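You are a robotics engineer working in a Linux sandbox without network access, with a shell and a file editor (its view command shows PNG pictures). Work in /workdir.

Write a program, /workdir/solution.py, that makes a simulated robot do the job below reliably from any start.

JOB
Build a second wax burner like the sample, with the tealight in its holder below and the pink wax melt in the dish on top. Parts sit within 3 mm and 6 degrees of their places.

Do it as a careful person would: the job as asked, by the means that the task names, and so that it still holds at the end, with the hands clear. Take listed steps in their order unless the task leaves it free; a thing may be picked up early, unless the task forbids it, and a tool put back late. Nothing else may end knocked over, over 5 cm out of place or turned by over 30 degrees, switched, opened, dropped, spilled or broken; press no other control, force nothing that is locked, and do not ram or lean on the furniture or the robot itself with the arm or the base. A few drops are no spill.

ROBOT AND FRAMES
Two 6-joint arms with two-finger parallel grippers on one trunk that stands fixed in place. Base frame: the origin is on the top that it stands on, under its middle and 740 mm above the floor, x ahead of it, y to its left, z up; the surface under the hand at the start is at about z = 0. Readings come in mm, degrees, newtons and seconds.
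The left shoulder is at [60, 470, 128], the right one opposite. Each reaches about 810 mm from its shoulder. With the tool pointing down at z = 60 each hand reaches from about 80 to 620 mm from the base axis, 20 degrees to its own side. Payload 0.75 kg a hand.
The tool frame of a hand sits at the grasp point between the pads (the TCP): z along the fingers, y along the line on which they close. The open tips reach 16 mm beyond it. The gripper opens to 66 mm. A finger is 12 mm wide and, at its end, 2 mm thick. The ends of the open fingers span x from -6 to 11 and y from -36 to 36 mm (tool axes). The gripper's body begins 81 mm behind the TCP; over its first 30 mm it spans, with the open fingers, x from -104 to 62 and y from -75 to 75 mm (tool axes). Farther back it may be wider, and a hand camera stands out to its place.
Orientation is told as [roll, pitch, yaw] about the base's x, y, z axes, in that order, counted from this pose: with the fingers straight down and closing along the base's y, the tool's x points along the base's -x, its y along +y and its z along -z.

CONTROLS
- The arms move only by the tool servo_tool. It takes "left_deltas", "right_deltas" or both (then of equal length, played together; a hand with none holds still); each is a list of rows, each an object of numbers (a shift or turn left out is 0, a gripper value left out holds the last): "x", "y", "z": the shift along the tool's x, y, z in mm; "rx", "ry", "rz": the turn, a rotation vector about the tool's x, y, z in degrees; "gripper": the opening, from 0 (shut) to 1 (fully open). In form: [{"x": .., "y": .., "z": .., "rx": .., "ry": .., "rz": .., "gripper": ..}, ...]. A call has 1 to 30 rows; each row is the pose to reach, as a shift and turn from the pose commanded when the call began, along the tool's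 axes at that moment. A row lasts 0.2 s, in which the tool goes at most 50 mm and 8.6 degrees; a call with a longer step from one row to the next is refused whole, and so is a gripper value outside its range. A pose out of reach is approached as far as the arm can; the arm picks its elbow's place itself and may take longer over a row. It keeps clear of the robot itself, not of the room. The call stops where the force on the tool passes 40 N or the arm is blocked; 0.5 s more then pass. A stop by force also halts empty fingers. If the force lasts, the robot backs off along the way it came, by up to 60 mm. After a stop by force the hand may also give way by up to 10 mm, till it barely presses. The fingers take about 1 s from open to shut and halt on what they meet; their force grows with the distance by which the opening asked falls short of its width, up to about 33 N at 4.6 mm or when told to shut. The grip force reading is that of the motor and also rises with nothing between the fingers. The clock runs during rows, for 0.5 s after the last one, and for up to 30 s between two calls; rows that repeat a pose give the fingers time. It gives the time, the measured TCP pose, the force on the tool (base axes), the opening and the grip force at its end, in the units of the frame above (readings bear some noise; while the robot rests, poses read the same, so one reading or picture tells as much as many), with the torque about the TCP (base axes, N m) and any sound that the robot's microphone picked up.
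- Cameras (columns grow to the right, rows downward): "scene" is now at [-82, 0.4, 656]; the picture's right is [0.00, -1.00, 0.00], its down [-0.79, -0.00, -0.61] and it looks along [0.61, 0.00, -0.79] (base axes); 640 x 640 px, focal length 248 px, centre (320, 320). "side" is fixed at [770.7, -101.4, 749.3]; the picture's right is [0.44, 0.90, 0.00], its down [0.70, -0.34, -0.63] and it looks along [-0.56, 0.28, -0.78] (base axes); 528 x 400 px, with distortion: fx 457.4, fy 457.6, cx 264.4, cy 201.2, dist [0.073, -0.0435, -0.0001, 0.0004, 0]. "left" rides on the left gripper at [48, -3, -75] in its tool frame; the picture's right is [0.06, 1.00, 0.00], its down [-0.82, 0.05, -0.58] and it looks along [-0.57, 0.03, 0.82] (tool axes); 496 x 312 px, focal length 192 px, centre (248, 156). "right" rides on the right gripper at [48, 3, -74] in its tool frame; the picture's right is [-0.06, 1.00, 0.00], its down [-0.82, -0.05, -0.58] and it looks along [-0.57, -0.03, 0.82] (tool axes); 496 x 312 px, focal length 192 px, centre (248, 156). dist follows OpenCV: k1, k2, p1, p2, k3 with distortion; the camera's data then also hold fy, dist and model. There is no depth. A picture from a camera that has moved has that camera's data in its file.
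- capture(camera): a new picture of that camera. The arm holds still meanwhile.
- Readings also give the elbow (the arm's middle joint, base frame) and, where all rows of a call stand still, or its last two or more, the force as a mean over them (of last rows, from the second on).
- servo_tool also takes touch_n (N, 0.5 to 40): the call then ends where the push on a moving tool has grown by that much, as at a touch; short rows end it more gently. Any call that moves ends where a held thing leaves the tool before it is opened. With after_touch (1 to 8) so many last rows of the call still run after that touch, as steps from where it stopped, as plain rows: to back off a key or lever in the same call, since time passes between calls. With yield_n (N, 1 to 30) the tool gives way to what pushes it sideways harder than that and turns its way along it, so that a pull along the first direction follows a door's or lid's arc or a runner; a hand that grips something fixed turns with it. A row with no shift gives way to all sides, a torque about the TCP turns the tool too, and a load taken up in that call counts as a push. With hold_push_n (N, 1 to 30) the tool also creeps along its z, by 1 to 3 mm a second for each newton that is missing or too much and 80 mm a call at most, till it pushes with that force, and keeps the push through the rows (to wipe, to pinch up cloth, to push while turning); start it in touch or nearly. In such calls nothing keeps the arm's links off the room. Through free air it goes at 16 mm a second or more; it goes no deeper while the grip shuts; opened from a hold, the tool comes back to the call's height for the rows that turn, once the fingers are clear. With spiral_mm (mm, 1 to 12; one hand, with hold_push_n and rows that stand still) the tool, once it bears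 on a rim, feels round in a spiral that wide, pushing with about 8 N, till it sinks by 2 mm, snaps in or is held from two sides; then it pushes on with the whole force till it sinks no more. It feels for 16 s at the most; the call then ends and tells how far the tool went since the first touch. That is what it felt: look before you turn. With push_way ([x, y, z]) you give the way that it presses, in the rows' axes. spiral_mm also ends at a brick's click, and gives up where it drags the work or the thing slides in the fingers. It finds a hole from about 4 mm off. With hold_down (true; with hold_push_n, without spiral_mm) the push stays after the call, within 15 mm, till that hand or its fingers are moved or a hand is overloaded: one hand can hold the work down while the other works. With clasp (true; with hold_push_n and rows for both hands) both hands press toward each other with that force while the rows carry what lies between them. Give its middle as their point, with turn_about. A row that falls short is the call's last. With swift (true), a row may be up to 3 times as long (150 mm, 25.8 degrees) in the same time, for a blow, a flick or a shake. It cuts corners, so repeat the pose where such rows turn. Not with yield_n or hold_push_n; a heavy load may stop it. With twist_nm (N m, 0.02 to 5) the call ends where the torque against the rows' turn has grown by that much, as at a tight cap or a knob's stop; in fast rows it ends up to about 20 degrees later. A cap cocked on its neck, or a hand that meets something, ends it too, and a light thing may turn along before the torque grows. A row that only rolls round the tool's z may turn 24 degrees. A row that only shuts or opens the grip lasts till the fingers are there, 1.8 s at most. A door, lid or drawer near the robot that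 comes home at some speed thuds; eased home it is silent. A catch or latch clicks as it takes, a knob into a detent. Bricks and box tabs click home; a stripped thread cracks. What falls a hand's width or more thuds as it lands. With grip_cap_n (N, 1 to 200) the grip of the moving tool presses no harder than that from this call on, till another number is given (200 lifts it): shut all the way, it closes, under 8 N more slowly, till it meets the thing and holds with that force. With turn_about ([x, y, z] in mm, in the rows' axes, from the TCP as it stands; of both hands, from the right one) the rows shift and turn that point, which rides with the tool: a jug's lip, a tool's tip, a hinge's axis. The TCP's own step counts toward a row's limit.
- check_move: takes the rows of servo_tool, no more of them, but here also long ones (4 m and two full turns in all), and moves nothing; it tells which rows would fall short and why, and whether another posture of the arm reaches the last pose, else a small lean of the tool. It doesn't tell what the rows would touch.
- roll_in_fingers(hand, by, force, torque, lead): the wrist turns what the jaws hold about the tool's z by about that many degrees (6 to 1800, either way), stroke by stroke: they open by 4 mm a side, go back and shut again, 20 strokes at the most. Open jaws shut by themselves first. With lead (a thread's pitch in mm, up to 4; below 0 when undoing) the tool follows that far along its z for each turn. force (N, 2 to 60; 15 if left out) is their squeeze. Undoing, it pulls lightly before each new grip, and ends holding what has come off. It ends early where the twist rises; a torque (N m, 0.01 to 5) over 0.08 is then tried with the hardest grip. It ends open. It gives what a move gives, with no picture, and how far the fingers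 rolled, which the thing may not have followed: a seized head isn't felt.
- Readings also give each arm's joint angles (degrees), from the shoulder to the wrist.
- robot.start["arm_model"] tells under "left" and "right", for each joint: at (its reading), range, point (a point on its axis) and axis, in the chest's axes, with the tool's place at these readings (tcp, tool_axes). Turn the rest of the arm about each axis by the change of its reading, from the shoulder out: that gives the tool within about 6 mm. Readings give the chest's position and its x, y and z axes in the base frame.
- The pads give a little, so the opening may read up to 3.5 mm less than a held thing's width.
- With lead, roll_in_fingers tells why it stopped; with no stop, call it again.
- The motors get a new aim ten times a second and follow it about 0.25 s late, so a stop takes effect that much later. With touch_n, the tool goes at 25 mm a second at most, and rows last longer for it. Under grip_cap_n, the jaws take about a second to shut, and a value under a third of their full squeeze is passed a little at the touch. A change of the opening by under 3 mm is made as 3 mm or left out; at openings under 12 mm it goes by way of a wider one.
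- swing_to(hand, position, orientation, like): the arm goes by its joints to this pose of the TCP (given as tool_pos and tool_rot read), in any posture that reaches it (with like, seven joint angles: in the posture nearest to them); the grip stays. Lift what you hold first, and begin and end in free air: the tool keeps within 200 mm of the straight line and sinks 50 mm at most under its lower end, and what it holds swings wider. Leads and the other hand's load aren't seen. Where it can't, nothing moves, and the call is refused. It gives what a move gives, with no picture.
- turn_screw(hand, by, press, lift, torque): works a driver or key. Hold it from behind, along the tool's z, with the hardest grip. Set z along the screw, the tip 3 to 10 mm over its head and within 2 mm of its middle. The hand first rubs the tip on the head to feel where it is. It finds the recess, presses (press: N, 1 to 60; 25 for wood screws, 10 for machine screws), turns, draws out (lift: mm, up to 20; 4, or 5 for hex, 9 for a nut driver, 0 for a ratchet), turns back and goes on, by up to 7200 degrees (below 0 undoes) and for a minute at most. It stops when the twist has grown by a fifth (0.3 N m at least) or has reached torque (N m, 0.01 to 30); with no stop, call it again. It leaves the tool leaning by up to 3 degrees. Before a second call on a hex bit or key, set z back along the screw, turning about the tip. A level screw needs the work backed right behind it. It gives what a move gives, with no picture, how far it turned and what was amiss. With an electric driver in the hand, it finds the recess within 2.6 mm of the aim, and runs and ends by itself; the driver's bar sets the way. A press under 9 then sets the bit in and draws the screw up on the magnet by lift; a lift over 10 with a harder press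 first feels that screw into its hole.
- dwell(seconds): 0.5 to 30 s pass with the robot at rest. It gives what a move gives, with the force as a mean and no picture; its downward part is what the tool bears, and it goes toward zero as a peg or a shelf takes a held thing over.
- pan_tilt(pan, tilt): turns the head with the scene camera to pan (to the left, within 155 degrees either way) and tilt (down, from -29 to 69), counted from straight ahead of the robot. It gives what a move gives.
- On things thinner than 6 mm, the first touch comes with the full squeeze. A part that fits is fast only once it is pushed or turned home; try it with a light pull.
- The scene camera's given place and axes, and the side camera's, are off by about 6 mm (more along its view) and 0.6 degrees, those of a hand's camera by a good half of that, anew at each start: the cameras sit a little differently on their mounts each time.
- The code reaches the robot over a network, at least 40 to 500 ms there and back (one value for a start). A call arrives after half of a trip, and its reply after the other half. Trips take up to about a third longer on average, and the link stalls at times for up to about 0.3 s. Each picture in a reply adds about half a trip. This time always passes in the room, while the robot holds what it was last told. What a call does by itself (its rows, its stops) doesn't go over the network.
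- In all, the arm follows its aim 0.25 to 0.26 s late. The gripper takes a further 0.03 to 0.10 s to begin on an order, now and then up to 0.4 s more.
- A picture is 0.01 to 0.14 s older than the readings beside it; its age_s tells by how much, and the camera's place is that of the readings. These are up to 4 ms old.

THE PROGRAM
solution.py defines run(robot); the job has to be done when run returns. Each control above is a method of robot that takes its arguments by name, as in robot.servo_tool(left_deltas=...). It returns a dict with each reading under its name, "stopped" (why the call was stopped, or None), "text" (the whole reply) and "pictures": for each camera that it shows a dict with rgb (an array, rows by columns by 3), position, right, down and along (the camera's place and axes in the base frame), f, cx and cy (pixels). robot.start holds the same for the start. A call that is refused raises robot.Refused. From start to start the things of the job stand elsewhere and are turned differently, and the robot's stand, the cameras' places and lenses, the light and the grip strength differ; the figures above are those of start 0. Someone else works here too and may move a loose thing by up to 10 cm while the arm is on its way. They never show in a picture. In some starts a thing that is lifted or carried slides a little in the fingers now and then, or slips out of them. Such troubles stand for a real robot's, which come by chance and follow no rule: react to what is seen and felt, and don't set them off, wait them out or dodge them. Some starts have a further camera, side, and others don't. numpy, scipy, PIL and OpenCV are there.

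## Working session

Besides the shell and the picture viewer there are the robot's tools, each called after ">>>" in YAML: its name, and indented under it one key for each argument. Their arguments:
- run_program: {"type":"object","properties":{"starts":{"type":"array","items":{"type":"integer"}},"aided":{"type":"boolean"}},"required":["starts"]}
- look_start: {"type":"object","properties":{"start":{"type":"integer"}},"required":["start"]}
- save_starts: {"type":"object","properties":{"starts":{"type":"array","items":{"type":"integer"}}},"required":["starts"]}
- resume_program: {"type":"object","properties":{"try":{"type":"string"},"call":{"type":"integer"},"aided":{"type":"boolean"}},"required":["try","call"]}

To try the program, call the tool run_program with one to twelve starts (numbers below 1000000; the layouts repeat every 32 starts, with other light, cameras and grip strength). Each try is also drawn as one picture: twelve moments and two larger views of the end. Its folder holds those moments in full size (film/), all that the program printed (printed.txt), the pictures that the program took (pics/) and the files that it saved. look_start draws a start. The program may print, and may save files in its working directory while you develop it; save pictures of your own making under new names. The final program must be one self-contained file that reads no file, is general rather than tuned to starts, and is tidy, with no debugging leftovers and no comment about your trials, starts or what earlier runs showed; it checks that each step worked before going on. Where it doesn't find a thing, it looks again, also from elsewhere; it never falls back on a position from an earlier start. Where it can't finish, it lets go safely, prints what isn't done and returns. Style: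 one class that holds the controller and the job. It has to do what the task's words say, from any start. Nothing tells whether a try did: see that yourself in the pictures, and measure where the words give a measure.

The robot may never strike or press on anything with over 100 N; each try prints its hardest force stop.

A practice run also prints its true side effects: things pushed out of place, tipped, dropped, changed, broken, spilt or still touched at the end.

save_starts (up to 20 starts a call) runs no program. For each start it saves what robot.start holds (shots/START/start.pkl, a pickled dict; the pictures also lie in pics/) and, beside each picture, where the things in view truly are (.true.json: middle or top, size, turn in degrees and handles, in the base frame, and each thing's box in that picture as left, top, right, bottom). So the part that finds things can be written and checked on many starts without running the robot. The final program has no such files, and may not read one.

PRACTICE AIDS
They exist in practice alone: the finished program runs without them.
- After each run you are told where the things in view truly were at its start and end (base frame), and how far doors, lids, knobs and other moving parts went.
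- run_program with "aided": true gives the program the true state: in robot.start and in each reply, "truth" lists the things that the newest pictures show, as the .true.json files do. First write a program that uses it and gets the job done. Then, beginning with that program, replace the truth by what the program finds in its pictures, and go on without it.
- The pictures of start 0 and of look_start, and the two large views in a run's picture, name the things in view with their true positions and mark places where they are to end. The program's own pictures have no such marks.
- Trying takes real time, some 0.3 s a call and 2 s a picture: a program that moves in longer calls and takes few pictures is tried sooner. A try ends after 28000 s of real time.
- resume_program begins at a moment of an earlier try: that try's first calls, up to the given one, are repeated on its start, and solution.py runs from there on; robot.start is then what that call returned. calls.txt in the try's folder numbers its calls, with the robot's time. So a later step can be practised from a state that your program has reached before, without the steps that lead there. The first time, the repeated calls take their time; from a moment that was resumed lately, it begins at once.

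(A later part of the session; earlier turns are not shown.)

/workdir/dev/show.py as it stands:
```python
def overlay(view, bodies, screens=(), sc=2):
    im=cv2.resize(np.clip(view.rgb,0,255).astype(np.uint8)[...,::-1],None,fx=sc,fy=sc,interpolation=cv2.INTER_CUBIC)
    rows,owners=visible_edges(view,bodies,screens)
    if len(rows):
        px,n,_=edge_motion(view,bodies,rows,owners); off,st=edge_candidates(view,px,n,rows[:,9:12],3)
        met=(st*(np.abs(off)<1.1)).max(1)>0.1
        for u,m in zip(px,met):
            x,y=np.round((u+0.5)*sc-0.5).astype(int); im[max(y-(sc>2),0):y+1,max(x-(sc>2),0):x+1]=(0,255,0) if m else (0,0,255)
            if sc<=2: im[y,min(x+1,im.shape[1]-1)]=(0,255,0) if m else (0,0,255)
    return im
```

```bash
sub('src/a_shapes.py',"from itertools import product","from itertools import chain as chained, product")
sub('src/c_arm.py','''def solve(arm, target, seed=None, as_read=False):
    """The joint angles that bring the tool to target, or None."""
    wrist = carry(target, arm.pivots[4] @ inverse(arm.home)[:3, :3].T + inverse(arm.home)[:3, 3])
    out = (wrist - shoulder_of(arm)) @ arm.root[:3, :3]
    if length(out) > length(arm.pivots[[2, 4]] - arm.pivots[[1, 2]]).sum() + 25:
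        return None
    if seed is None:
''','''def shoulder_to_wrist(arm, tool):
    return carry(tool @ inverse(arm.home), arm.pivots[4]) - shoulder_of(arm)


def within_reach(arm, tool):
    longest = length(arm.pivots[[2, 4]] - arm.pivots[[1, 2]]).sum()
    return length(shoulder_to_wrist(arm, tool)) < longest + 25


def solve(arm, target, seed=None, as_read=False):
    """The joint angles that bring the tool to target, or None."""
    if not within_reach(arm, target):
        return None
    if seed is None:
        out = shoulder_to_wrist(arm, target) @ arm.root[:3, :3]
''',"(64, 17, -63), (33, 76, -81), (-33, 76, -81), (-105, 26, -81)]","(70, 20, -58), (38, 82, -76), (-38, 82, -76), (-111, 30, -76)]")
sub('src/d_job.py',"SLID = np.array([4, 1, 4, 2, 10, 3])\n","SLID = np.array([4, 1, 4, 2, 10, 3])\nMOST_STEPS = 16\n",
"""        if stopped:
            raise""","""        self.feel_load(arm)
        if stopped:
            raise""",
"""        for other in self.arms:
            if other is not arm and not other.parked:
                self.park(other)
        self.pass_over""","""        self.clear_view(arm)
        self.pass_over""",
"    def park(self, arm):",'''    def clear_view(self, but=None):
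        for arm in self.arms:
            if arm is not but and not arm.parked:
                self.park(arm)

    def park(self, arm):''')
s=open('/workdir/src/b_vision.py').read().rstrip('\n')+'''


def bare(view, spot, radius):
    """Whether a view shows nothing but table and board round a spot."""
    points = spot + np.vstack([spokes(24) * r for r in np.linspace(5, radius, 8)])
    ground = np.maximum(tints(view)['table'], tints(view)['teal'])
    return sample(ground, project(view, points)[0]).mean() > 0.85


'''
open('/workdir/src/b_vision.py','w').write(s)
sub('build.sh',"src/d_job.py >","src/d_job.py src/e_job.py >")
sub('dev/lib.py',"rack=RACK,","rack=shape(),")
sub('dev/pl.py',"pl,spot=b.choose(p);","pl=b.choose(p); spot=pl.spot;","'None' if pl is None","'None' if pl.cost==np.inf","or pl is None","or pl.cost==np.inf","p.done=True","p.built=True",
"    for p in b.parts:\n        if p.name in(","    b.overview=b.head_view(st['pictures']['scene'],b.room)\n    for p in b.parts:\n        if p.name in(",
"""{angle_between(pl.hold[:3,2],-UP):.0f}\"""","""{angle_between(pl.hold[:3,2],-UP):.0f}\"""")
E
./build.sh && cd dev && OMP_NUM_THREADS=1 OPENBLAS_NUM_THREADS=1 python3 pl.py | sed 's/ | leg l[0-9]*\/[0-9]* | leg l[0-9]*\/[0-9]* | leg l[0-9]*\/[0-9]*//'
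```

```text
1452 solution.py
0 hol l1/0 | tea l23/22 | rin l4/0 | dis l22/22 | mel r8/12>-180,260 l1/0 4s
1 hol l2/0 | tea r63/42 | rin l4/0 | dis l22/22 | mel r8/12>-180,240 l1/0 4s
2 hol l0/0 | tea^15 r51/42 | rin l9/0 | dis^18 l63/42 | mel^23 r6/0>-140,240 l0/0 3s
3 hol l1/0 | tea l42/32 | rin l4/0 | dis l15/12 | mel^30 l50/32>-60,180 l1/0 3s
4 hol l1/0 | tea^19 l50/32 | rin l5/0 | dis^12 l46/32 | mel l2/0 2s
5 hol l0/0 | tea^17 r14/12>-240,240 l0/0 | rin l3/0 | dis^18 l10/0 | mel^22 l40/32>-60,180 l1/0 5s
6 hol l18/22 | tea l16/12 | rin l9/0 | dis l45/32 | mel r8/12>-140,260 l1/0 4s
7 hol l3/0 | tea l4/0 | leg r20/12 | leg l21/0 | leg r2/0 | rin l5/0 | dis l9/0 | mel l7/0 3s
8 hol l2/0 | tea^16 l8/0 | rin l4/0 | dis^14 r28/32>-200,260 l8/0 | mel r0/0>-200,260 l0/0 3s
9 hol^15 l40/32 | tea l2/0 | rin l5/0 | dis l13/0 | mel^25 r8/0>-200,240 l1/0 3s
10 hol l4/0 | tea l31/32 | rin l6/0 | dis l33/32 | mel r15/22>-180,260 l1/0 3s
11 hol l8/12 | tea r10/12>-220,260 l0/0 | rin l4/0 | dis l30/22 | mel l51/12 4s
12 hol l1/0 | tea^18 r7/0>-160,260 l1/0 | rin l7/0 | dis l32/32 | mel l1/0 3s
13 hol l6/0 | tea l17/22 | rin l9/0 | dis r3/0>-120,260 l7/0 | mel r16/22>-120,260 l0/0 4s
14 hol^17 r17/22>-200,260 l0/0 | tea l4/0 | rin l4/0 | dis l31/32 | mel l12/0 4s
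15 hol l31/32 | tea^27 r68/42 | rin l4/0 | dis l8/0 | mel r11/12>-180,260 l1/0 4s
16 hol l13/12 | tea l47/32 | rin l5/0 | dis l22/22 | mel r17/22>-200,260 l1/0 4s
17 hol l8/12 | tea l16/22 | rin l9/0 | dis^23 r4/0>-140,260 l7/0 | mel r10/12>-140,260 l0/0 5s
18 hol l16/22 | tea l7/12 | rin l9/0 | dis^13 r1/0>-160,260 l7/0 | mel l0/0 3s
19 hol l37/0 | tea l1/0 | rin l4/0 | dis l9/0 | mel l1/0 3s
20 hol^16 l2/0 | tea^30 l58/42 | rin l5/0 | dis l14/12 | mel r9/12>-200,240 l1/0 3s
21 hol^16 l42/32 | tea^16 l5/0 | rin l5/0 | dis^18 r2/0>-160,240 l7/0 | mel r4/0>-160,240 l0/0 3s
22 hol^15 r42/32 | tea l8/12 | rin l9/0 | dis l28/22 | mel r9/12>-140,260 l0/0 4s
23 hol r3/0>-200,240 l1/0 | tea l1/0 | rin l4/0 | dis^16 l40/32 | mel r1/0>-200,240 l1/0 4s
24 hol l0/0 | tea l34/32 | rin l9/0 | dis^19 r3/0>-140,260 l7/0 | mel r1/0>-140,260 l0/0 4s
25 hol l11/12 | tea^23 l45/32 | rin l3/0 | dis l16/12 | mel r14/22>-220,240 l0/0 4s
26 hol l1/0 | tea l10/12 | rin l5/0 | dis l16/12 | mel r4/0>-180,220 l0/0 5s
27 hol l2/0 | tea None | leg r10/0 | leg r23/0 | leg r2/0 | rin l5/0 | dis l9/0 | mel l1/0 20s
28 hol^15 l50/32 | tea l9/12 | rin l4/0 | dis l19/12 | mel l53/12 4s
29 hol l49/32 | tea^16 r51/42 | rin l9/0 | dis l19/12 | mel^21 r7/0>-140,240 l0/0 5s
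30 hol l3/0 | tea l7/0 | leg r15/0 | leg r26/12 | leg r2/0 | rin l5/0 | dis l10/0 | mel l1/0 4s
31 hol^18 r24/22>-200,260 l1/0 | tea l4/0 | rin l4/0 | dis^23 r3/0>-200,260 l8/0 | mel l20/22>-200,260 l1/0 5s
```

```bash
cd /workdir && cat build.sh && wc -l src/*.py dev/*.py && cat src/a_shapes.py
```

```text
#!/bin/bash
cd /workdir
cat src/a_shapes.py src/b_vision.py src/c_arm.py src/d_job.py src/e_job.py > dev/main.py
if [ "$1" = final ]; then cp dev/main.py solution.py; else cat dev/main.py dev/show.py dev/harness.py $1 > solution.py; fi
python3 -m py_compile solution.py && wc -l solution.py
   243 src/a_shapes.py
   260 src/b_vision.py
   145 src/c_arm.py
   225 src/d_job.py
   508 src/e_job.py
    89 dev/ba.py
    13 dev/c1.py
     6 dev/crop.py
    18 dev/e1.py
     9 dev/ed.py
    55 dev/explib.py
    22 dev/h1.py
    61 dev/harness.py
    19 dev/j1.py
    10 dev/j2.py
    24 dev/lib.py
    18 dev/m.py
  1381 dev/main.py
    45 dev/p1.py
    21 dev/p2.py
   114 dev/p3.py
    30 dev/pl.py
     5 dev/pl2.py
    11 dev/pl3.py
    23 dev/r1.py
    10 dev/show.py
    12 dev/t1.py
    11 dev/t2.py
    15 dev/t3.py
    25 dev/t4.py
    15 dev/t5.py
    50 dev/t6.py
    43 dev/t7.py
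    18 dev/t8.py
    12 dev/t9.py
     8 dev/truth.py
    21 dev/v1.py
    29 dev/v2.py
    43 dev/vis.py
     8 dev/z.py
  3675 total
"""Builds a wax burner like the sample on the kit board.

The head camera finds the board and the loose parts. The hand cameras fit the edges of
known shapes, which tells where the hand truly is, where each part lies and how it sits
in the fingers. Poses are 4 x 4 matrices in the board's frame (origin on the table under
its middle, x toward the sample, z up). Units are mm, degrees and newtons.
"""
from copy import copy
from itertools import chain as chained, product
from types import SimpleNamespace as Record

import cv2
import numpy as np
from scipy.spatial.transform import Rotation

UP = np.array([0.0, 0, 1])
DOWN = np.diag([-1.0, 1, -1, 1])


# ---------------------------------------------------------------- poses

def frame(shift=(0, 0, 0), turn=(0, 0, 0)):
    pose = np.eye(4)
    pose[:3, :3] = cv2.Rodrigues(np.radians(np.array(turn, float)))[0]
    pose[:3, 3] = shift
    return pose


def inverse(pose):
    return np.linalg.inv(pose)


def carry(pose, points):
    return np.asarray(points) @ pose[:3, :3].T + pose[:3, 3]


def nudge(pose, step):
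    """The pose shifted by step[:3] and turned about its own origin by step[3:]."""
    moved = frame(turn=step[3:]) @ pose
    moved[:3, 3] = pose[:3, 3] + step[:3]
    return moved


def raised(pose, height):
    return frame(UP * height) @ pose


def gap(start, end):
    """The step that nudges start onto end."""
    turn = Rotation.from_matrix(end[:3, :3] @ start[:3, :3].T).as_rotvec(degrees=True)
    return np.r_[end[:3, 3] - start[:3, 3], turn]


def length(vectors):
    return np.linalg.norm(vectors, axis=-1)


def unit(vectors):
    return vectors / np.maximum(length(vectors), 1e-9)[..., None]


def angle_between(a, b):
    return np.degrees(np.arccos(np.clip(unit(a) @ unit(b), -1, 1)))


def aligned(pose, axis):
    """The pose turned the shortest way so that its z lies along axis."""
    turn = unit(np.cross(pose[:3, 2], axis)) * angle_between(pose[:3, 2], axis)
    return nudge(pose, np.r_[0, 0, 0, turn])


def spokes(count):
    angles = (np.arange(count) + 0.5) * 2 * np.pi / count
    return np.c_[np.cos(angles), np.sin(angles), np.zeros(count)]


def ramp(value, zero, one):
    return np.clip((value - zero) / (one - zero), 0, 1)


# ---------------------------------------------------------------- shapes

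# A cue is a mix of red, green and blue that is higher on a surface than beside it.
# Any change of colour will do for a surface that mirrors.
MIRROR = (0, 0, 0)
TEAL, WOOD, BRASS, GOLD = (-1, 0.5, 0.5), (1, -0.2, -0.2), (0.4, 0.4, -1), (1, 0.7, -0.7)
WHITE, PINK, BRIGHT, DARK = (0.2, 0.5, 1), (1, -1, 0.6), (1, 1, 1), (-1, -1, -1)


def edge_rows(points, along, outward, cue, facing=-1):
    """Edge samples: point, direction, way off the surface, cue, least turn to the eye."""
    rows = np.zeros((len(points), 13))
    rows[:, :3], rows[:, 3:6], rows[:, 6:9] = points, along, outward
    rows[:, 9:12], rows[:, 12] = unit(np.array(cue, float)), facing
    return rows


def hoop(radius, height, cue, count, outward=1, facing=-1, centre=(0, 0)):
    radial = spokes(count)
    points = radial * radius + [*centre, height]
    return edge_rows(points, np.cross(UP, radial), radial * outward, cue, facing)


def stroke(start, end, outward, cue, count):
    start, end = np.array(start, float), np.array(end, float)
    points = start + np.outer((np.arange(count) + 0.5) / count, end - start)
    return edge_rows(points, unit(end - start), outward, cue)


def rectangle(centre, half, cue, spacing):
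    rows = []
    for side, (across, along) in product((-1, 1), (np.eye(3)[:2], np.eye(3)[1::-1])):
        middle, reach = centre + side * across * (across[:2] @ half), along * (along[:2] @ half)
        rows.append(stroke(middle - reach, middle + reach, side * across, cue,
                           int(2 * length(reach) / spacing)))
    return np.vstack(rows)


def shape(edges=(), tubes=(), flanks=(), swell=0.2, tint=None, face=None):
    """Tubes (inner and outer radius, bottom, top) give the solid; flanks are cylinders
    (radius, bottom, top, cue) whose outline shows. Swell is by how much its edges may
    seem to lie outside or inside. Tint is its colour between the two radii of face."""
    return Record(edges=np.vstack([np.zeros((0, 13)), *edges]), tubes=tubes, flanks=flanks,
                  radius=max((tube[1] for tube in tubes), default=0),
                  height=max((tube[3] for tube in tubes), default=0),
                  swell=swell, tint=tint, face=face)


def holes(radius, height):
    return [hoop(radius, height, BRIGHT, 14, -1, centre=hole) for hole in HOLES]


BOARD_HALF, BOARD_TOP = np.array([300.0, 105]), 9.0
BASE_AT, RING_AT, SAMPLE_AT = (0, 38, 9), (-142, 35, 18), (228, 40, 9)
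LEGS_AT = [(112, y, 14) for y in (-35, 15, 65)]
HOLES = [(42 * np.cos(a), 42 * np.sin(a)) for a in np.radians([90, 210, 330])]

# What is fixed on the board, as middle of the top and half sizes: the rack, the ring's
# three rails and the label.
FITTINGS = [((112, 15, 26.2), (13, 68)), ((-178.5, 5, 18), (3, 23)), ((-105.5, 5, 18), (3, 23)),
            ((-142, 73.3, 18), (16, 3)), ((-233, -92, 9), (56, 8))]

RIM = rectangle(UP * BOARD_TOP, BOARD_HALF, TEAL, 5)
BOARD = shape([RIM, *(rectangle(*fitting, WOOD, 4) for fitting in FITTINGS)], swell=0)
BASE = shape(
    [hoop(56, 18, WOOD, 100), hoop(25.7, 18, BRIGHT, 40, -1), *holes(4.85, 17.7)],
    [(0, 56, 0, 13), (24.6, 56, 13, 18)], swell=0.1, tint='wood', face=(8, 52))
RING = shape(
    [hoop(55, 10, MIRROR, 100), hoop(26.9, 9.2, MIRROR, 50, -1), *holes(5.3, 10)],
    [(26.3, 55, 0, 10)], tint='wood', face=(30, 52))
LEG = shape(
    [hoop(6.3, 12, MIRROR, 20, facing=0.1), hoop(6.5, 92, MIRROR, 20), hoop(3.1, 103, GOLD, 14)],
    [(0, 4, 0, 12), (0, 6.5, 12, 92), (0, 3.4, 92, 103)], [(6.3, 12, 92, MIRROR)])
HOLDER = shape(
    [hoop(24, 18, GOLD, 60), hoop(20.3, 18, GOLD, 40, -1, 0.1), hoop(24, 0, BRASS, 40, facing=0.25)],
    [(0, 24, 0, 4), (20, 24, 4, 18)], tint='gold', face=(0, 23))
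TEALIGHT = shape(
    [hoop(19.2, 15.3, WHITE, 60), hoop(19, 0, MIRROR, 40, facing=0.25)],
    [(0, 19, 0, 16)], [(19, 0, 16, MIRROR)], swell=0.5, tint='white', face=(0, 17))
DISH = shape(
    [hoop(29.2, 25.7, WHITE, 70), hoop(25.6, 25.7, WHITE, 50, -1)],
    [(0, 25.5, 0, 4), (22, 25.5, 4, 10), (25, 29, 10, 26)], tint='white', face=(0, 28))
MELT = shape(
    [hoop(19.3, 18, PINK, 60), hoop(19, 0, MIRROR, 40, facing=0.25)],
    [(0, 19.5, 0, 18)], swell=0.5, tint='pink', face=(0, 17))

# One finger's outline in the tool frame, y counted outward from its pad: the far and
# near corners of the tip, two points up the outer side, and one up the inner side.
FINGER = np.array([(-1.1, 0, 16.1), (8.7, 0.36, 17), (14.7, 14.7, -14), (15.5, 24, -24),
                   (-32.6, 8.7, -70)])


def finger_outline(width, side):
    return (FINGER + [0, width / 2, 0]) * [1, side, 1]


def fingers(width):
    rows = []
    for side in (-1, 1):
        far, near, outer, _, inner = finger_outline(width, side)
        rows += [stroke(far, near, (0, -side, 1), DARK, 7)[1:-1],
                 stroke(near, outer, (1, 0, 1), DARK, 24)[2:],
                 stroke(far, inner, (0, -side, 0), DARK, 36)[2:25]]
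    return shape(rows, swell=0)


def thing(name, form, pose, spread=None):
    """Something in the scene. Spread is the doubt about its pose (None: it is fixed).
    While it is held, its pose is counted from the tool. What is built in moves as one."""
    return Record(name=name, shape=form, pose=pose, spread=spread, held=False, built=False,
                  match=0.0, seen=0)


def outline(form, eye):
    """A shape's edge samples as seen from eye, which is given in the shape's own frame."""
    rows = [form.edges]
    distance = max(length(eye[:2]), 1e-6)
    bearing = np.arctan2(eye[1], eye[0])
    for (radius, bottom, top, cue), side in product(form.flanks, (-1, 1)):
        if distance > 2 * radius:
            angle = bearing + side * np.arccos(radius / distance)
            outward = np.array([np.cos(angle), np.sin(angle), 0])
            rows.append(stroke(outward * radius + UP * bottom, outward * radius + UP * top,
                               outward, cue, int((top - bottom) / 3)))
    return np.vstack(rows)


def hidden(form, pose, points, eye, margin):
    """Which of the points the shape, grown by margin, hides from eye."""
    start, eye = carry(inverse(pose), points), carry(inverse(pose), eye)
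    way = unit(eye - start)
    far = length(eye - start)
    climb = np.where(np.abs(way[:, 2]) < 1e-6, 1e-6, way[:, 2])
    nearest = -(start[:, :2] * way[:, :2]).sum(1) / np.maximum((way[:, :2] ** 2).sum(1), 1e-9)
    covered = np.zeros(len(points), bool)
    for inner, outer, bottom, top in form.tubes:
        ends = np.sort((np.array([[bottom], [top]]) - start[:, 2]) / climb, 0)
        enter, leave = np.maximum(ends[0], 3.0), np.minimum(ends[1], far)
        spots = np.stack([enter, leave, np.clip(nearest, enter, leave)])
        radii = length(start[:, :2] + spots[..., None] * way[:, :2])
        covered |= (enter < leave) & (radii[2] < outer + margin) & (radii.max(0) > inner - margin)
    return covered


def board_edge(point):
    """How far a point lies outside the board (below 0: inside), and the way outward."""
    beyond = np.abs(point[:2]) - BOARD_HALF
    way = np.maximum(beyond, 0) if beyond.max() > 0 else np.eye(2)[beyond.argmax()]
    return beyond @ unit(way), np.r_[unit(way) * np.sign(point[:2]), 0]


def rested(form, pose):
    """The pose of a loose part that stands flat, or leans from the board down to the table."""
    lean = angle_between(pose[:3, 2], UP)
    if lean < 7:
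        return raised(aligned(pose, UP), ground_under(pose[:3, 3]) - pose[2, 3])
    return raised(pose, form.tubes[0][1] * np.sin(np.radians(lean)) - pose[2, 3])


def ground_under(points, margin=0):
    return BOARD_TOP * (np.abs(points[..., :2]) < BOARD_HALF + margin).all(-1)
```

```bash
cd /workdir && cat src/b_vision.py src/c_arm.py
```

```text
# ---------------------------------------------------------------- pictures

def camera_pose(picture):
    pose = frame(picture['position'])
    axes = np.array([picture['right'], picture['down'], picture['along']]).T
    pose[:3, :3] = Rotation.from_matrix(axes).as_matrix()
    return pose


def make_view(picture, tool, mount, doubt, width=None):
    """A picture with the pose of what carries the camera and the covariance of that pose.
    For a hand's camera, width is the opening, and the fingers are masked."""
    rgb = np.array(picture['rgb'], np.float32)
    view = Record(rgb=rgb, f=picture['f'], centre=np.array([picture['cx'], picture['cy']]) - 0.5,
                  tool=tool, mount=mount, doubt=doubt, width=width, tints=None,
                  masked=np.ones(rgb.shape[:2], np.uint8))
    view.masked[3:-3, 3:-3] = 0
    for side in (-1, 1) if width is not None else ():
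        corners = finger_outline(width, side)
        corners = np.vstack([corners[:4], corners[3:] + [0, 120 * side, 0], corners[4:]])
        polygon = [project(view, carry(tool, corners))[0].round().astype(np.int32)]
        cv2.fillPoly(view.masked, polygon, 2)
        cv2.polylines(view.masked, polygon, True, 2, 5)
    return view


def eye_of(view):
    return (view.tool @ view.mount)[:3, 3]


def pose_in(view, body):
    return view.tool @ body.pose if body.held else body.pose


def project(view, points):
    """Pixels of the points, and the points in the camera's frame."""
    local = carry(inverse(view.tool @ view.mount), points)
    return local[..., :2] / np.maximum(local[..., 2:], 5) * view.f + view.centre, local


def sample(image, pixels, outside=0, method=cv2.INTER_LINEAR):
    grid = np.clip(pixels, -99, 9999).astype(np.float32).reshape(len(pixels), -1, 2)
    values = cv2.remap(image, grid, None, method, borderValue=outside)
    return values.reshape(pixels.shape[:-1] + image.shape[2:])


def in_sight(view, points):
    """Whether the points lie in the picture and not behind a finger."""
    pixels, local = project(view, points)
    masked = sample(view.masked, pixels, 1, cv2.INTER_NEAREST)
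    clear = masked == 0
    if view.width is not None:
        held = carry(inverse(view.tool), points)
        clear |= (masked == 2) & (np.abs(held[..., 1]) < view.width / 2 + 2) & (held[..., 2] < 10)
    return clear & (local[..., 2] > 20)


def tints(view):
    """For each colour, how well each pixel fits it, judged against the table's hue."""
    if view.tints is None:
        smooth = cv2.GaussianBlur(view.rgb, (0, 0), 0.6)
        logs = np.log(smooth + 10)
        red, blue, light = logs[..., 0] - logs[..., 1], logs[..., 2] - logs[..., 1], smooth.max(2)
        table = (np.abs(red - 0.17) < 0.13) & (np.abs(blue + 0.33) < 0.2) & (light > 130)
        if table.sum() > 2000:
            red, blue = red + 0.17 - np.median(red[table]), blue - 0.3 - np.median(blue[table])
        view.tints = {
            'table': ramp(np.abs(red - 0.17), 0.16, 0.1) * ramp(np.abs(blue + 0.3), 0.2, 0.12),
            'teal': ramp(red, -0.1, -0.22) * ramp(light, 30, 60),
            'pink': ramp(red, 0.12, 0.25) * ramp(blue, -0.03, 0.08) * ramp(light, 60, 110),
            'gold': ramp(blue, -0.36, -0.55) * ramp(red, 0.5, 0.4) * ramp(light, 70, 110),
            'wood': ramp(red, 0.2, 0.29) * ramp(blue, 0.05, -0.03) * ramp(blue, -0.6, -0.45),
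            'white': (ramp(blue, -0.25, -0.15) * ramp(red, -0.17, -0.08) * ramp(red, 0.24, 0.16)
                      * ramp(light, 70, 110))}
    return view.tints


def visible_edges(view, bodies, screens):
    """The bodies' edge samples that neither they nor the screens hide, and whose each is."""
    eye = eye_of(view)
    rows, owners = [], []
    for index, body in enumerate(bodies):
        pose = pose_in(view, body)
        own = outline(body.shape, carry(inverse(pose), eye))
        own[:, :9] = (own[:, :9].reshape(-1, 3) @ pose[:3, :3].T).reshape(-1, 9)
        own[:, :3] += pose[:3, 3]
        rows.append(own)
        owners += [index] * len(own)
    rows, owners = np.vstack(rows), np.array(owners)
    keep = in_sight(view, rows[:, :3])
    keep &= (rows[:, 6:9] * unit(eye - rows[:, :3])).sum(1) > rows[:, 12]
    rows, owners = rows[keep], owners[keep]
    for index, body in enumerate([*bodies, *screens]):
        margin = np.where(owners == index, -0.4, 1.2)
        keep = ~hidden(body.shape, pose_in(view, body), rows[:, :3], eye, margin)
        rows, owners = rows[keep], owners[keep]
    return rows, owners


def edge_motion(view, bodies, rows, owners):
    """Pixels and normals of edge samples, and how far each moves along its normal as
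    the camera is nudged (first six columns) and the bodies are nudged and swell (seven each)."""
    points = rows[:, :3]
    pixels, local = project(view, points)
    along = unit(project(view, points + 0.1 * rows[:, 3:6])[0] - pixels)
    normals = along[:, ::-1] * [1, -1]
    outward = ((project(view, points + 0.1 * rows[:, 6:9])[0] - pixels) * normals).sum(1) / 0.1
    normals *= np.sign(outward)[:, None]
    pull = np.c_[normals, -(normals * local[:, :2]).sum(1) / local[:, 2]] * view.f / local[:, 2:]
    pull = pull @ (view.tool @ view.mount)[:3, :3].T
    motion = np.zeros((len(rows), 6 + 7 * len(bodies)))
    for index, body in enumerate(bodies):
        own = owners == index
        twist = np.radians(np.cross(points[own] - pose_in(view, body)[:3, 3], pull[own]))
        axes = view.tool[:3, :3] if body.held else np.eye(3)
        motion[own, 7 * index + 6:7 * index + 13] = np.c_[pull[own] @ axes, twist @ axes,
                                                          np.abs(outward[own])]
        if not body.held:
            twist = np.radians(np.cross(points[own] - view.tool[:3, 3], pull[own]))
            motion[own, :6] = -np.c_[pull[own], twist]
    return pixels, normals, motion


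def edge_candidates(view, pixels, normals, cues, reach):
    """Offsets and strengths of the steps in colour across each edge sample."""
    offsets = np.arange(-reach - 1.25, reach + 1.3, 0.5)
    lines = pixels[:, None] + normals[:, None] * offsets[:, None]
    colours = sample(view.rgb, lines, method=cv2.INTER_CUBIC)
    steps = colours[:, :-3] - colours[:, 3:]
    slope = np.where(cues.any(1)[:, None], (steps * cues[:, None]).sum(2), length(steps) - 4)
    before, peak, after = slope[:, :-2], slope[:, 1:-1], slope[:, 2:]
    between = 0.25 * (before - after) / np.minimum(before - 2 * peak + after, -1e-3)
    strength = np.maximum(peak - 4, 0) / (np.abs(peak) + 20) * (peak >= before) * (peak > after)
    masked = sample(view.masked, lines, 1, cv2.INTER_NEAREST)[:, 2:-3]
    strength *= (masked == 0) | (masked == masked[:, masked.shape[1] // 2, None])
    return offsets[2:-3] + 0.25 + np.clip(between, -0.25, 0.25), strength


def joint_doubt(view, bodies, sway):
    """The covariance of all that is fitted. Sway is the doubt about x, y and turn
    that the built-in bodies share."""
    spreads = [np.r_[np.zeros(6) if b.spread is None else b.spread, b.shape.swell] for b in bodies]
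    doubt = np.diag(np.concatenate([np.zeros(6), *spreads]) ** 2 + 1e-6)
    doubt[:6, :6] += view.doubt
    shared = np.zeros((len(doubt), 3))
    built = [index for index, body in enumerate(bodies) if body.built]
    for index in built:
        x, y = np.radians((bodies[index].pose - bodies[built[0]].pose)[:2, 3])
        shared[7 * index + np.array([6, 7, 11])] = [[1, 0, -y], [0, 1, x], [0, 0, 1]]
    return doubt + (shared * sway) @ (shared * sway).T


def fit(view, bodies, screens=(), breadth=0.8, sway=(1, 1, 0.7)):
    """Moves copies of the view and the bodies, within their doubt, till the bodies' edges
    lie on the picture's. Each body gets the count of its visible samples (seen) and the
    share of them that met an edge (match)."""
    start, starts = view.tool, [body.pose for body in bodies]
    view, bodies = copy(view), [copy(body) for body in bodies]
    prior = joint_doubt(view, bodies, sway)
    stiffness = np.linalg.inv(prior)
    state, information = np.zeros(len(prior)), stiffness
    for stage in breadth * np.array([1, 0.4, 0.16, 0.06, 0.02]):
        rows, owners = visible_edges(view, bodies, screens)
        met = np.zeros(len(rows), bool)
        if not len(rows):
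            break
        rows[:, :3] += rows[:, 6:9] * state[12::7][owners, None]
        pixels, normals, motion = edge_motion(view, bodies, rows, owners)
        blur = np.minimum(stage * np.sqrt(((motion @ prior) * motion).sum(1)), 14)
        offsets, strength = edge_candidates(view, pixels, normals, rows[:, 9:12],
                                            np.ceil(2.5 * blur.max() + 2))
        step = np.zeros(len(state))
        for share in (1, 0.8, 0.63, 0.5):
            variance = (share * blur) ** 2 + 0.7
            apart = offsets - (motion @ step)[:, None]
            votes = strength * np.exp(-apart ** 2 / (2 * variance[:, None]))
            total = votes.sum(1) + 1e-9
            weighted = motion.T * total / (total + 0.08) / variance
            information = weighted @ motion + stiffness
            step = np.linalg.solve(
                information, weighted @ ((votes * offsets).sum(1) / total) - stiffness @ state)
        met = (strength * (np.abs(apart) < 1.1)).max(1) > 0.1
        state += step
        view.tool = nudge(start, state[:6])
        for body, pose, own in zip(bodies, starts, state[6:].reshape(-1, 7)):
            body.pose = nudge(pose, own[:6])
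    view.doubt = np.linalg.inv(information)[:6, :6]
    view.hits, view.samples = met.sum(), len(met)
    for index, body in enumerate(bodies):
        body.seen = (owners == index).sum()
        body.match = met[owners == index].sum() / max(body.seen, 1)
    return view, bodies


def ground_grid(corner, size, cell, height):
    x, y = np.meshgrid(*(c + np.arange(0, s, cell) for c, s in zip(corner, size)), indexing='ij')
    return np.stack([x, y, np.full_like(x, height)], -1)


def board_guesses(view):
    """Poses of the board that would explain the large teal patches of a view."""
    cell = 3.0
    grid = ground_grid((-300, -800), (1200, 1600), cell, BOARD_TOP)
    teal = (sample(tints(view)['teal'], project(view, grid)[0]) > 0.5) & in_sight(view, grid)
    teal = cv2.morphologyEx(teal.astype(np.uint8), cv2.MORPH_OPEN, np.ones((3, 3)))
    count, labels = cv2.connectedComponents(cv2.dilate(teal, np.ones((9, 9))))
    for label in range(1, count):
        points = grid[(labels == label) & (teal > 0)][:, :2].astype(np.float32)
        if len(points) * cell ** 2 > 20000:
            centre, size, yaw = cv2.minAreaRect(points)
            yaw += 90 * (size[1] > size[0])
            spare = (2 * BOARD_HALF[0] - max(size)) / 2
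            for flip, shift in product((0, 180), (0, spare, -spare) if abs(spare) > 10 else (0,)):
                yield frame((*centre, 0), (0, 0, yaw + flip)) @ frame((shift, 0, 0))


def blobs(view, form, count):
    """Points where a patch of the shape's colour and size shows, the likeliest first."""
    cell = 2.0
    grid = ground_grid((-560, -360), (1060, 720), cell, form.height + BOARD_TOP / 2)
    shown = in_sight(view, grid).astype(np.float32)
    colour = sample(tints(view)[form.tint], project(view, grid)[0]) * shown
    span = np.arange(-(form.radius + 12) // cell, (form.radius + 12) // cell + 1) * cell
    span -= span.mean()
    radius = np.hypot(span[:, None], span)

    def mean_over(inner, outer):
        kernel = ((radius >= inner) & (radius <= outer)).astype(np.float32)
        area = np.maximum(cv2.filter2D(shown, -1, kernel), 0.7 * kernel.sum())
        return cv2.filter2D(colour, -1, kernel) / area

    response = (mean_over(*form.face) + mean_over(0.75 * form.radius, form.radius)
                - 1.2 * mean_over(form.radius + 4, form.radius + 11))
    for _ in range(count):
        best = np.unravel_index(response.argmax(), response.shape)
        if response[best] < 0.25:
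            return
        yield grid[best]
        response[length(grid - grid[best]) < form.radius] = 0


def colour_share(view, body, screens):
    """How much of a body's top, as far as it is in sight, has the body's colour."""
    form, pose = body.shape, pose_in(view, body)
    rings = [spokes(16) * radius for radius in np.linspace(*form.face, 5)[1:]]
    points = carry(pose, np.vstack(rings) + UP * form.height)
    shown = in_sight(view, points)
    for screen in screens:
        shown &= ~hidden(screen.shape, pose_in(view, screen), points, eye_of(view), 1)
    colour = sample(tints(view)[form.tint], project(view, points)[0])
    return (colour * shown).sum() / max(shown.sum(), 20)


def bare(view, spot, radius):
    """Whether a view shows nothing but table and board round a spot."""
    points = spot + np.vstack([spokes(24) * r for r in np.linspace(5, radius, 8)])
    ground = np.maximum(tints(view)['table'], tints(view)['teal'])
    return sample(ground, project(view, points)[0]).mean() > 0.85


# ---------------------------------------------------------------- arms

JOINTS = [0, 1, 3, 4, 5, 6]
OPEN = 66.0
PAD = np.array([3.5, 0, 12])
EASY_POSTURE = np.array([0.0, 20, 90, 0, 70, 0])
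JOINT_SLACK = np.array([0.33, 0.55, 0.4, 0.15, 0.15, 0.33])
SCATTER = np.array([0.07, 0.12, 0.22, 0.1, 0.2, 0.1])
# An arm's readings are off by a turn about each joint's axis, a shift in the room and
# a shift that rides with the tool.
ERROR_SPREAD = np.array([1, 1, 1, 3, 4, 4, 10, 10, 7, 1.5, 1.5, 1.5])


def make_arm(name, start):
    model = start['arm_model'][name]
    root, home = frame(start['chest position']), frame(model['tcp'])
    root[:3, :3] = Rotation.from_matrix(np.transpose(start['chest axes'])).as_matrix()
    home[:3, :3] = Rotation.from_matrix(np.transpose(model['tool_axes'])).as_matrix()
    zero, axes, pivots, limits = (np.array(model[key], float)[JOINTS]
                                  for key in ('at', 'axis', 'point', 'range'))
    limits += [2, -2]
    limits[2, 0] = 16
    return Record(name=name, root=root, home=home, zero=zero, axes=unit(axes), pivots=pivots,
                  limits=limits, joints=zero, order=zero, width=OPEN,
                  slack=np.c_[np.zeros(6), JOINT_SLACK],
                  slack_doubt=np.array([np.diag([0.5, 0.3 * s]) ** 2 for s in JOINT_SLACK]),
                  error=np.zeros(12), error_doubt=np.diag(ERROR_SPREAD ** 2), seen_at=zero,
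                  mount=None, calibrated=False, load=None, parked=False)


def chain(arm, joints):
    """The tool's pose as the motors would read it, and its Jacobian."""
    pose, axes, pivots = arm.root, np.zeros((6, 3)), np.zeros((6, 3))
    for index, (axis, pivot) in enumerate(zip(arm.axes, arm.pivots)):
        axes[index], pivots[index] = pose[:3, :3] @ axis, carry(pose, pivot)
        link = frame(turn=axis * (joints[index] - arm.zero[index]))
        link[:3, 3] = pivot - link[:3, :3] @ pivot
        pose = pose @ link
    pose = pose @ arm.home
    return pose, np.c_[np.radians(np.cross(axes, pose[:3, 3] - pivots)), axes].T


def error_map(pose, jacobian):
    return np.block([[np.zeros((3, 6)), np.eye(3), pose[:3, :3]],
                     [jacobian[3:], np.zeros((3, 6))]])


def tool_at(arm, joints=None):
    """Where the tool truly is, by all that the pictures have told."""
    pose, jacobian = chain(arm, arm.joints if joints is None else joints)
    return nudge(pose, error_map(pose, jacobian) @ arm.error)


def shoulder_of(arm):
    return carry(arm.root, arm.pivots[1])


def shoulder_to_wrist(arm, tool):
    return carry(tool @ inverse(arm.home), arm.pivots[4]) - shoulder_of(arm)


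def within_reach(arm, tool):
    longest = length(arm.pivots[[2, 4]] - arm.pivots[[1, 2]]).sum()
    return length(shoulder_to_wrist(arm, tool)) < longest + 25


def solve(arm, target, seed=None, as_read=False):
    """The joint angles that bring the tool to target, or None."""
    if not within_reach(arm, target):
        return None
    if seed is None:
        out = shoulder_to_wrist(arm, target) @ arm.root[:3, :3]
        seed = EASY_POSTURE - np.eye(6)[0] * np.degrees(np.arctan2(out[1], out[0]))
        pose = chain(arm, seed)[0]
        roll = gap(pose, aligned(target, pose[:3, 2]))[3:] @ pose[:3, 2]
        seed[5] = roll * np.sign(arm.axes[5] @ arm.home[:3, 2])
    joints = np.array(seed)
    for _ in range(16):
        pose, jacobian = chain(arm, joints)
        miss = gap(pose if as_read else nudge(pose, error_map(pose, jacobian) @ arm.error), target)
        if np.abs(miss).max() < 0.01:
            return joints
        step = np.linalg.lstsq(jacobian, miss, rcond=1e-4)[0]
        joints = joints + step * min(1, 25 / np.abs(step).max())
        if not as_read:
            joints = np.clip(joints, *arm.limits.T)
    return None


def strain(arm, joints):
    """A cost that grows toward a stretched elbow and a wrist bent or rolled far."""
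    if joints is None or joints[2] < 30 or joints[4] > arm.limits[4, 1] - 4 or abs(joints[5]) > 160:
        return np.inf
    return (0.7 * max(55 - joints[2], 0) + max(joints[4] - 112, 0) + 0.5 * max(30 - joints[4], 0)
            + 0.08 * abs(joints[5]) + 0.1 * abs(joints[3]))


def backed(tool, distance):
    return tool @ frame((0, 0, -distance))


def hand_clearance(tool, width, cloud):
    """Least distance from the hand to a cloud of points."""
    x, y, z = carry(inverse(tool), cloud[length(cloud - carry(tool, (0, 0, -90))) < 190]).T
    y, up = np.abs(y), 16 - z
    out = y - width / 2
    solids = [(-up, -out, 0.89 * (out - 2.5 - 0.5 * up), x - 10 - 0.2 * up,
               0.93 * (-4 - 0.38 * up - x), out - 42),
              (45 - up, -out, out - 42, x - 22, -30 - x),
              (97 - up, up - 140, np.abs(x) - 33, y - 76),
              (97 - up, up - 165, x, -105 - x, y - 26),
              (79 - up, up - 135, 30 - x, x - 64, y - 17),
              (97 - up, np.hypot(x, y) - 52)]
    return min(np.max(sides, 0).min(initial=99) for sides in solids)


def hand_corners(tool, width):
    half = width / 2 + 2
    corners = [(-2, half, 16), (9, half, 17), (22, half + 40, -29), (-30, half + 40, -29),
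               (70, 20, -58), (38, 82, -76), (-38, 82, -76), (-111, 30, -76)]
    return carry(tool, np.vstack([corners, np.multiply(corners, [1, -1, 1])]))


def skin(tubes, spacing=6):
    """Points on the walls and tops of tubes."""
    points = [np.zeros((0, 3))]
    for inner, outer, bottom, top in tubes:
        hoops = [(outer, z) for z in np.arange(top, bottom, -spacing)]
        hoops += [(radius, top) for radius in np.arange(inner, outer, 1.5 * spacing)]
        points += [spokes(int(6.3 * r / spacing) + 1) * r + UP * z for r, z in hoops]
    return np.vstack(points)


def slab(centre, half):
    low, high = np.subtract(centre[:2], half), np.add(centre[:2], half)
    return np.array([(*spot, centre[2]) for spot in product(
        *(np.linspace(a, b, int((b - a) / 6) + 2) for a, b in zip(low, high)))])


SIGN = ((228, -42, 29), (45, 10))
FURNITURE = np.vstack([RIM[:, :3], *(slab(*block) for block in (*FITTINGS[:4], SIGN))])
HEAD_POST = skin([(0, 50, 0, 45), (0, 24, 45, 420)], 10)
ARM_FOOT = skin([(0, 115, 0, 25), (0, 65, 25, 170)], 10)
```

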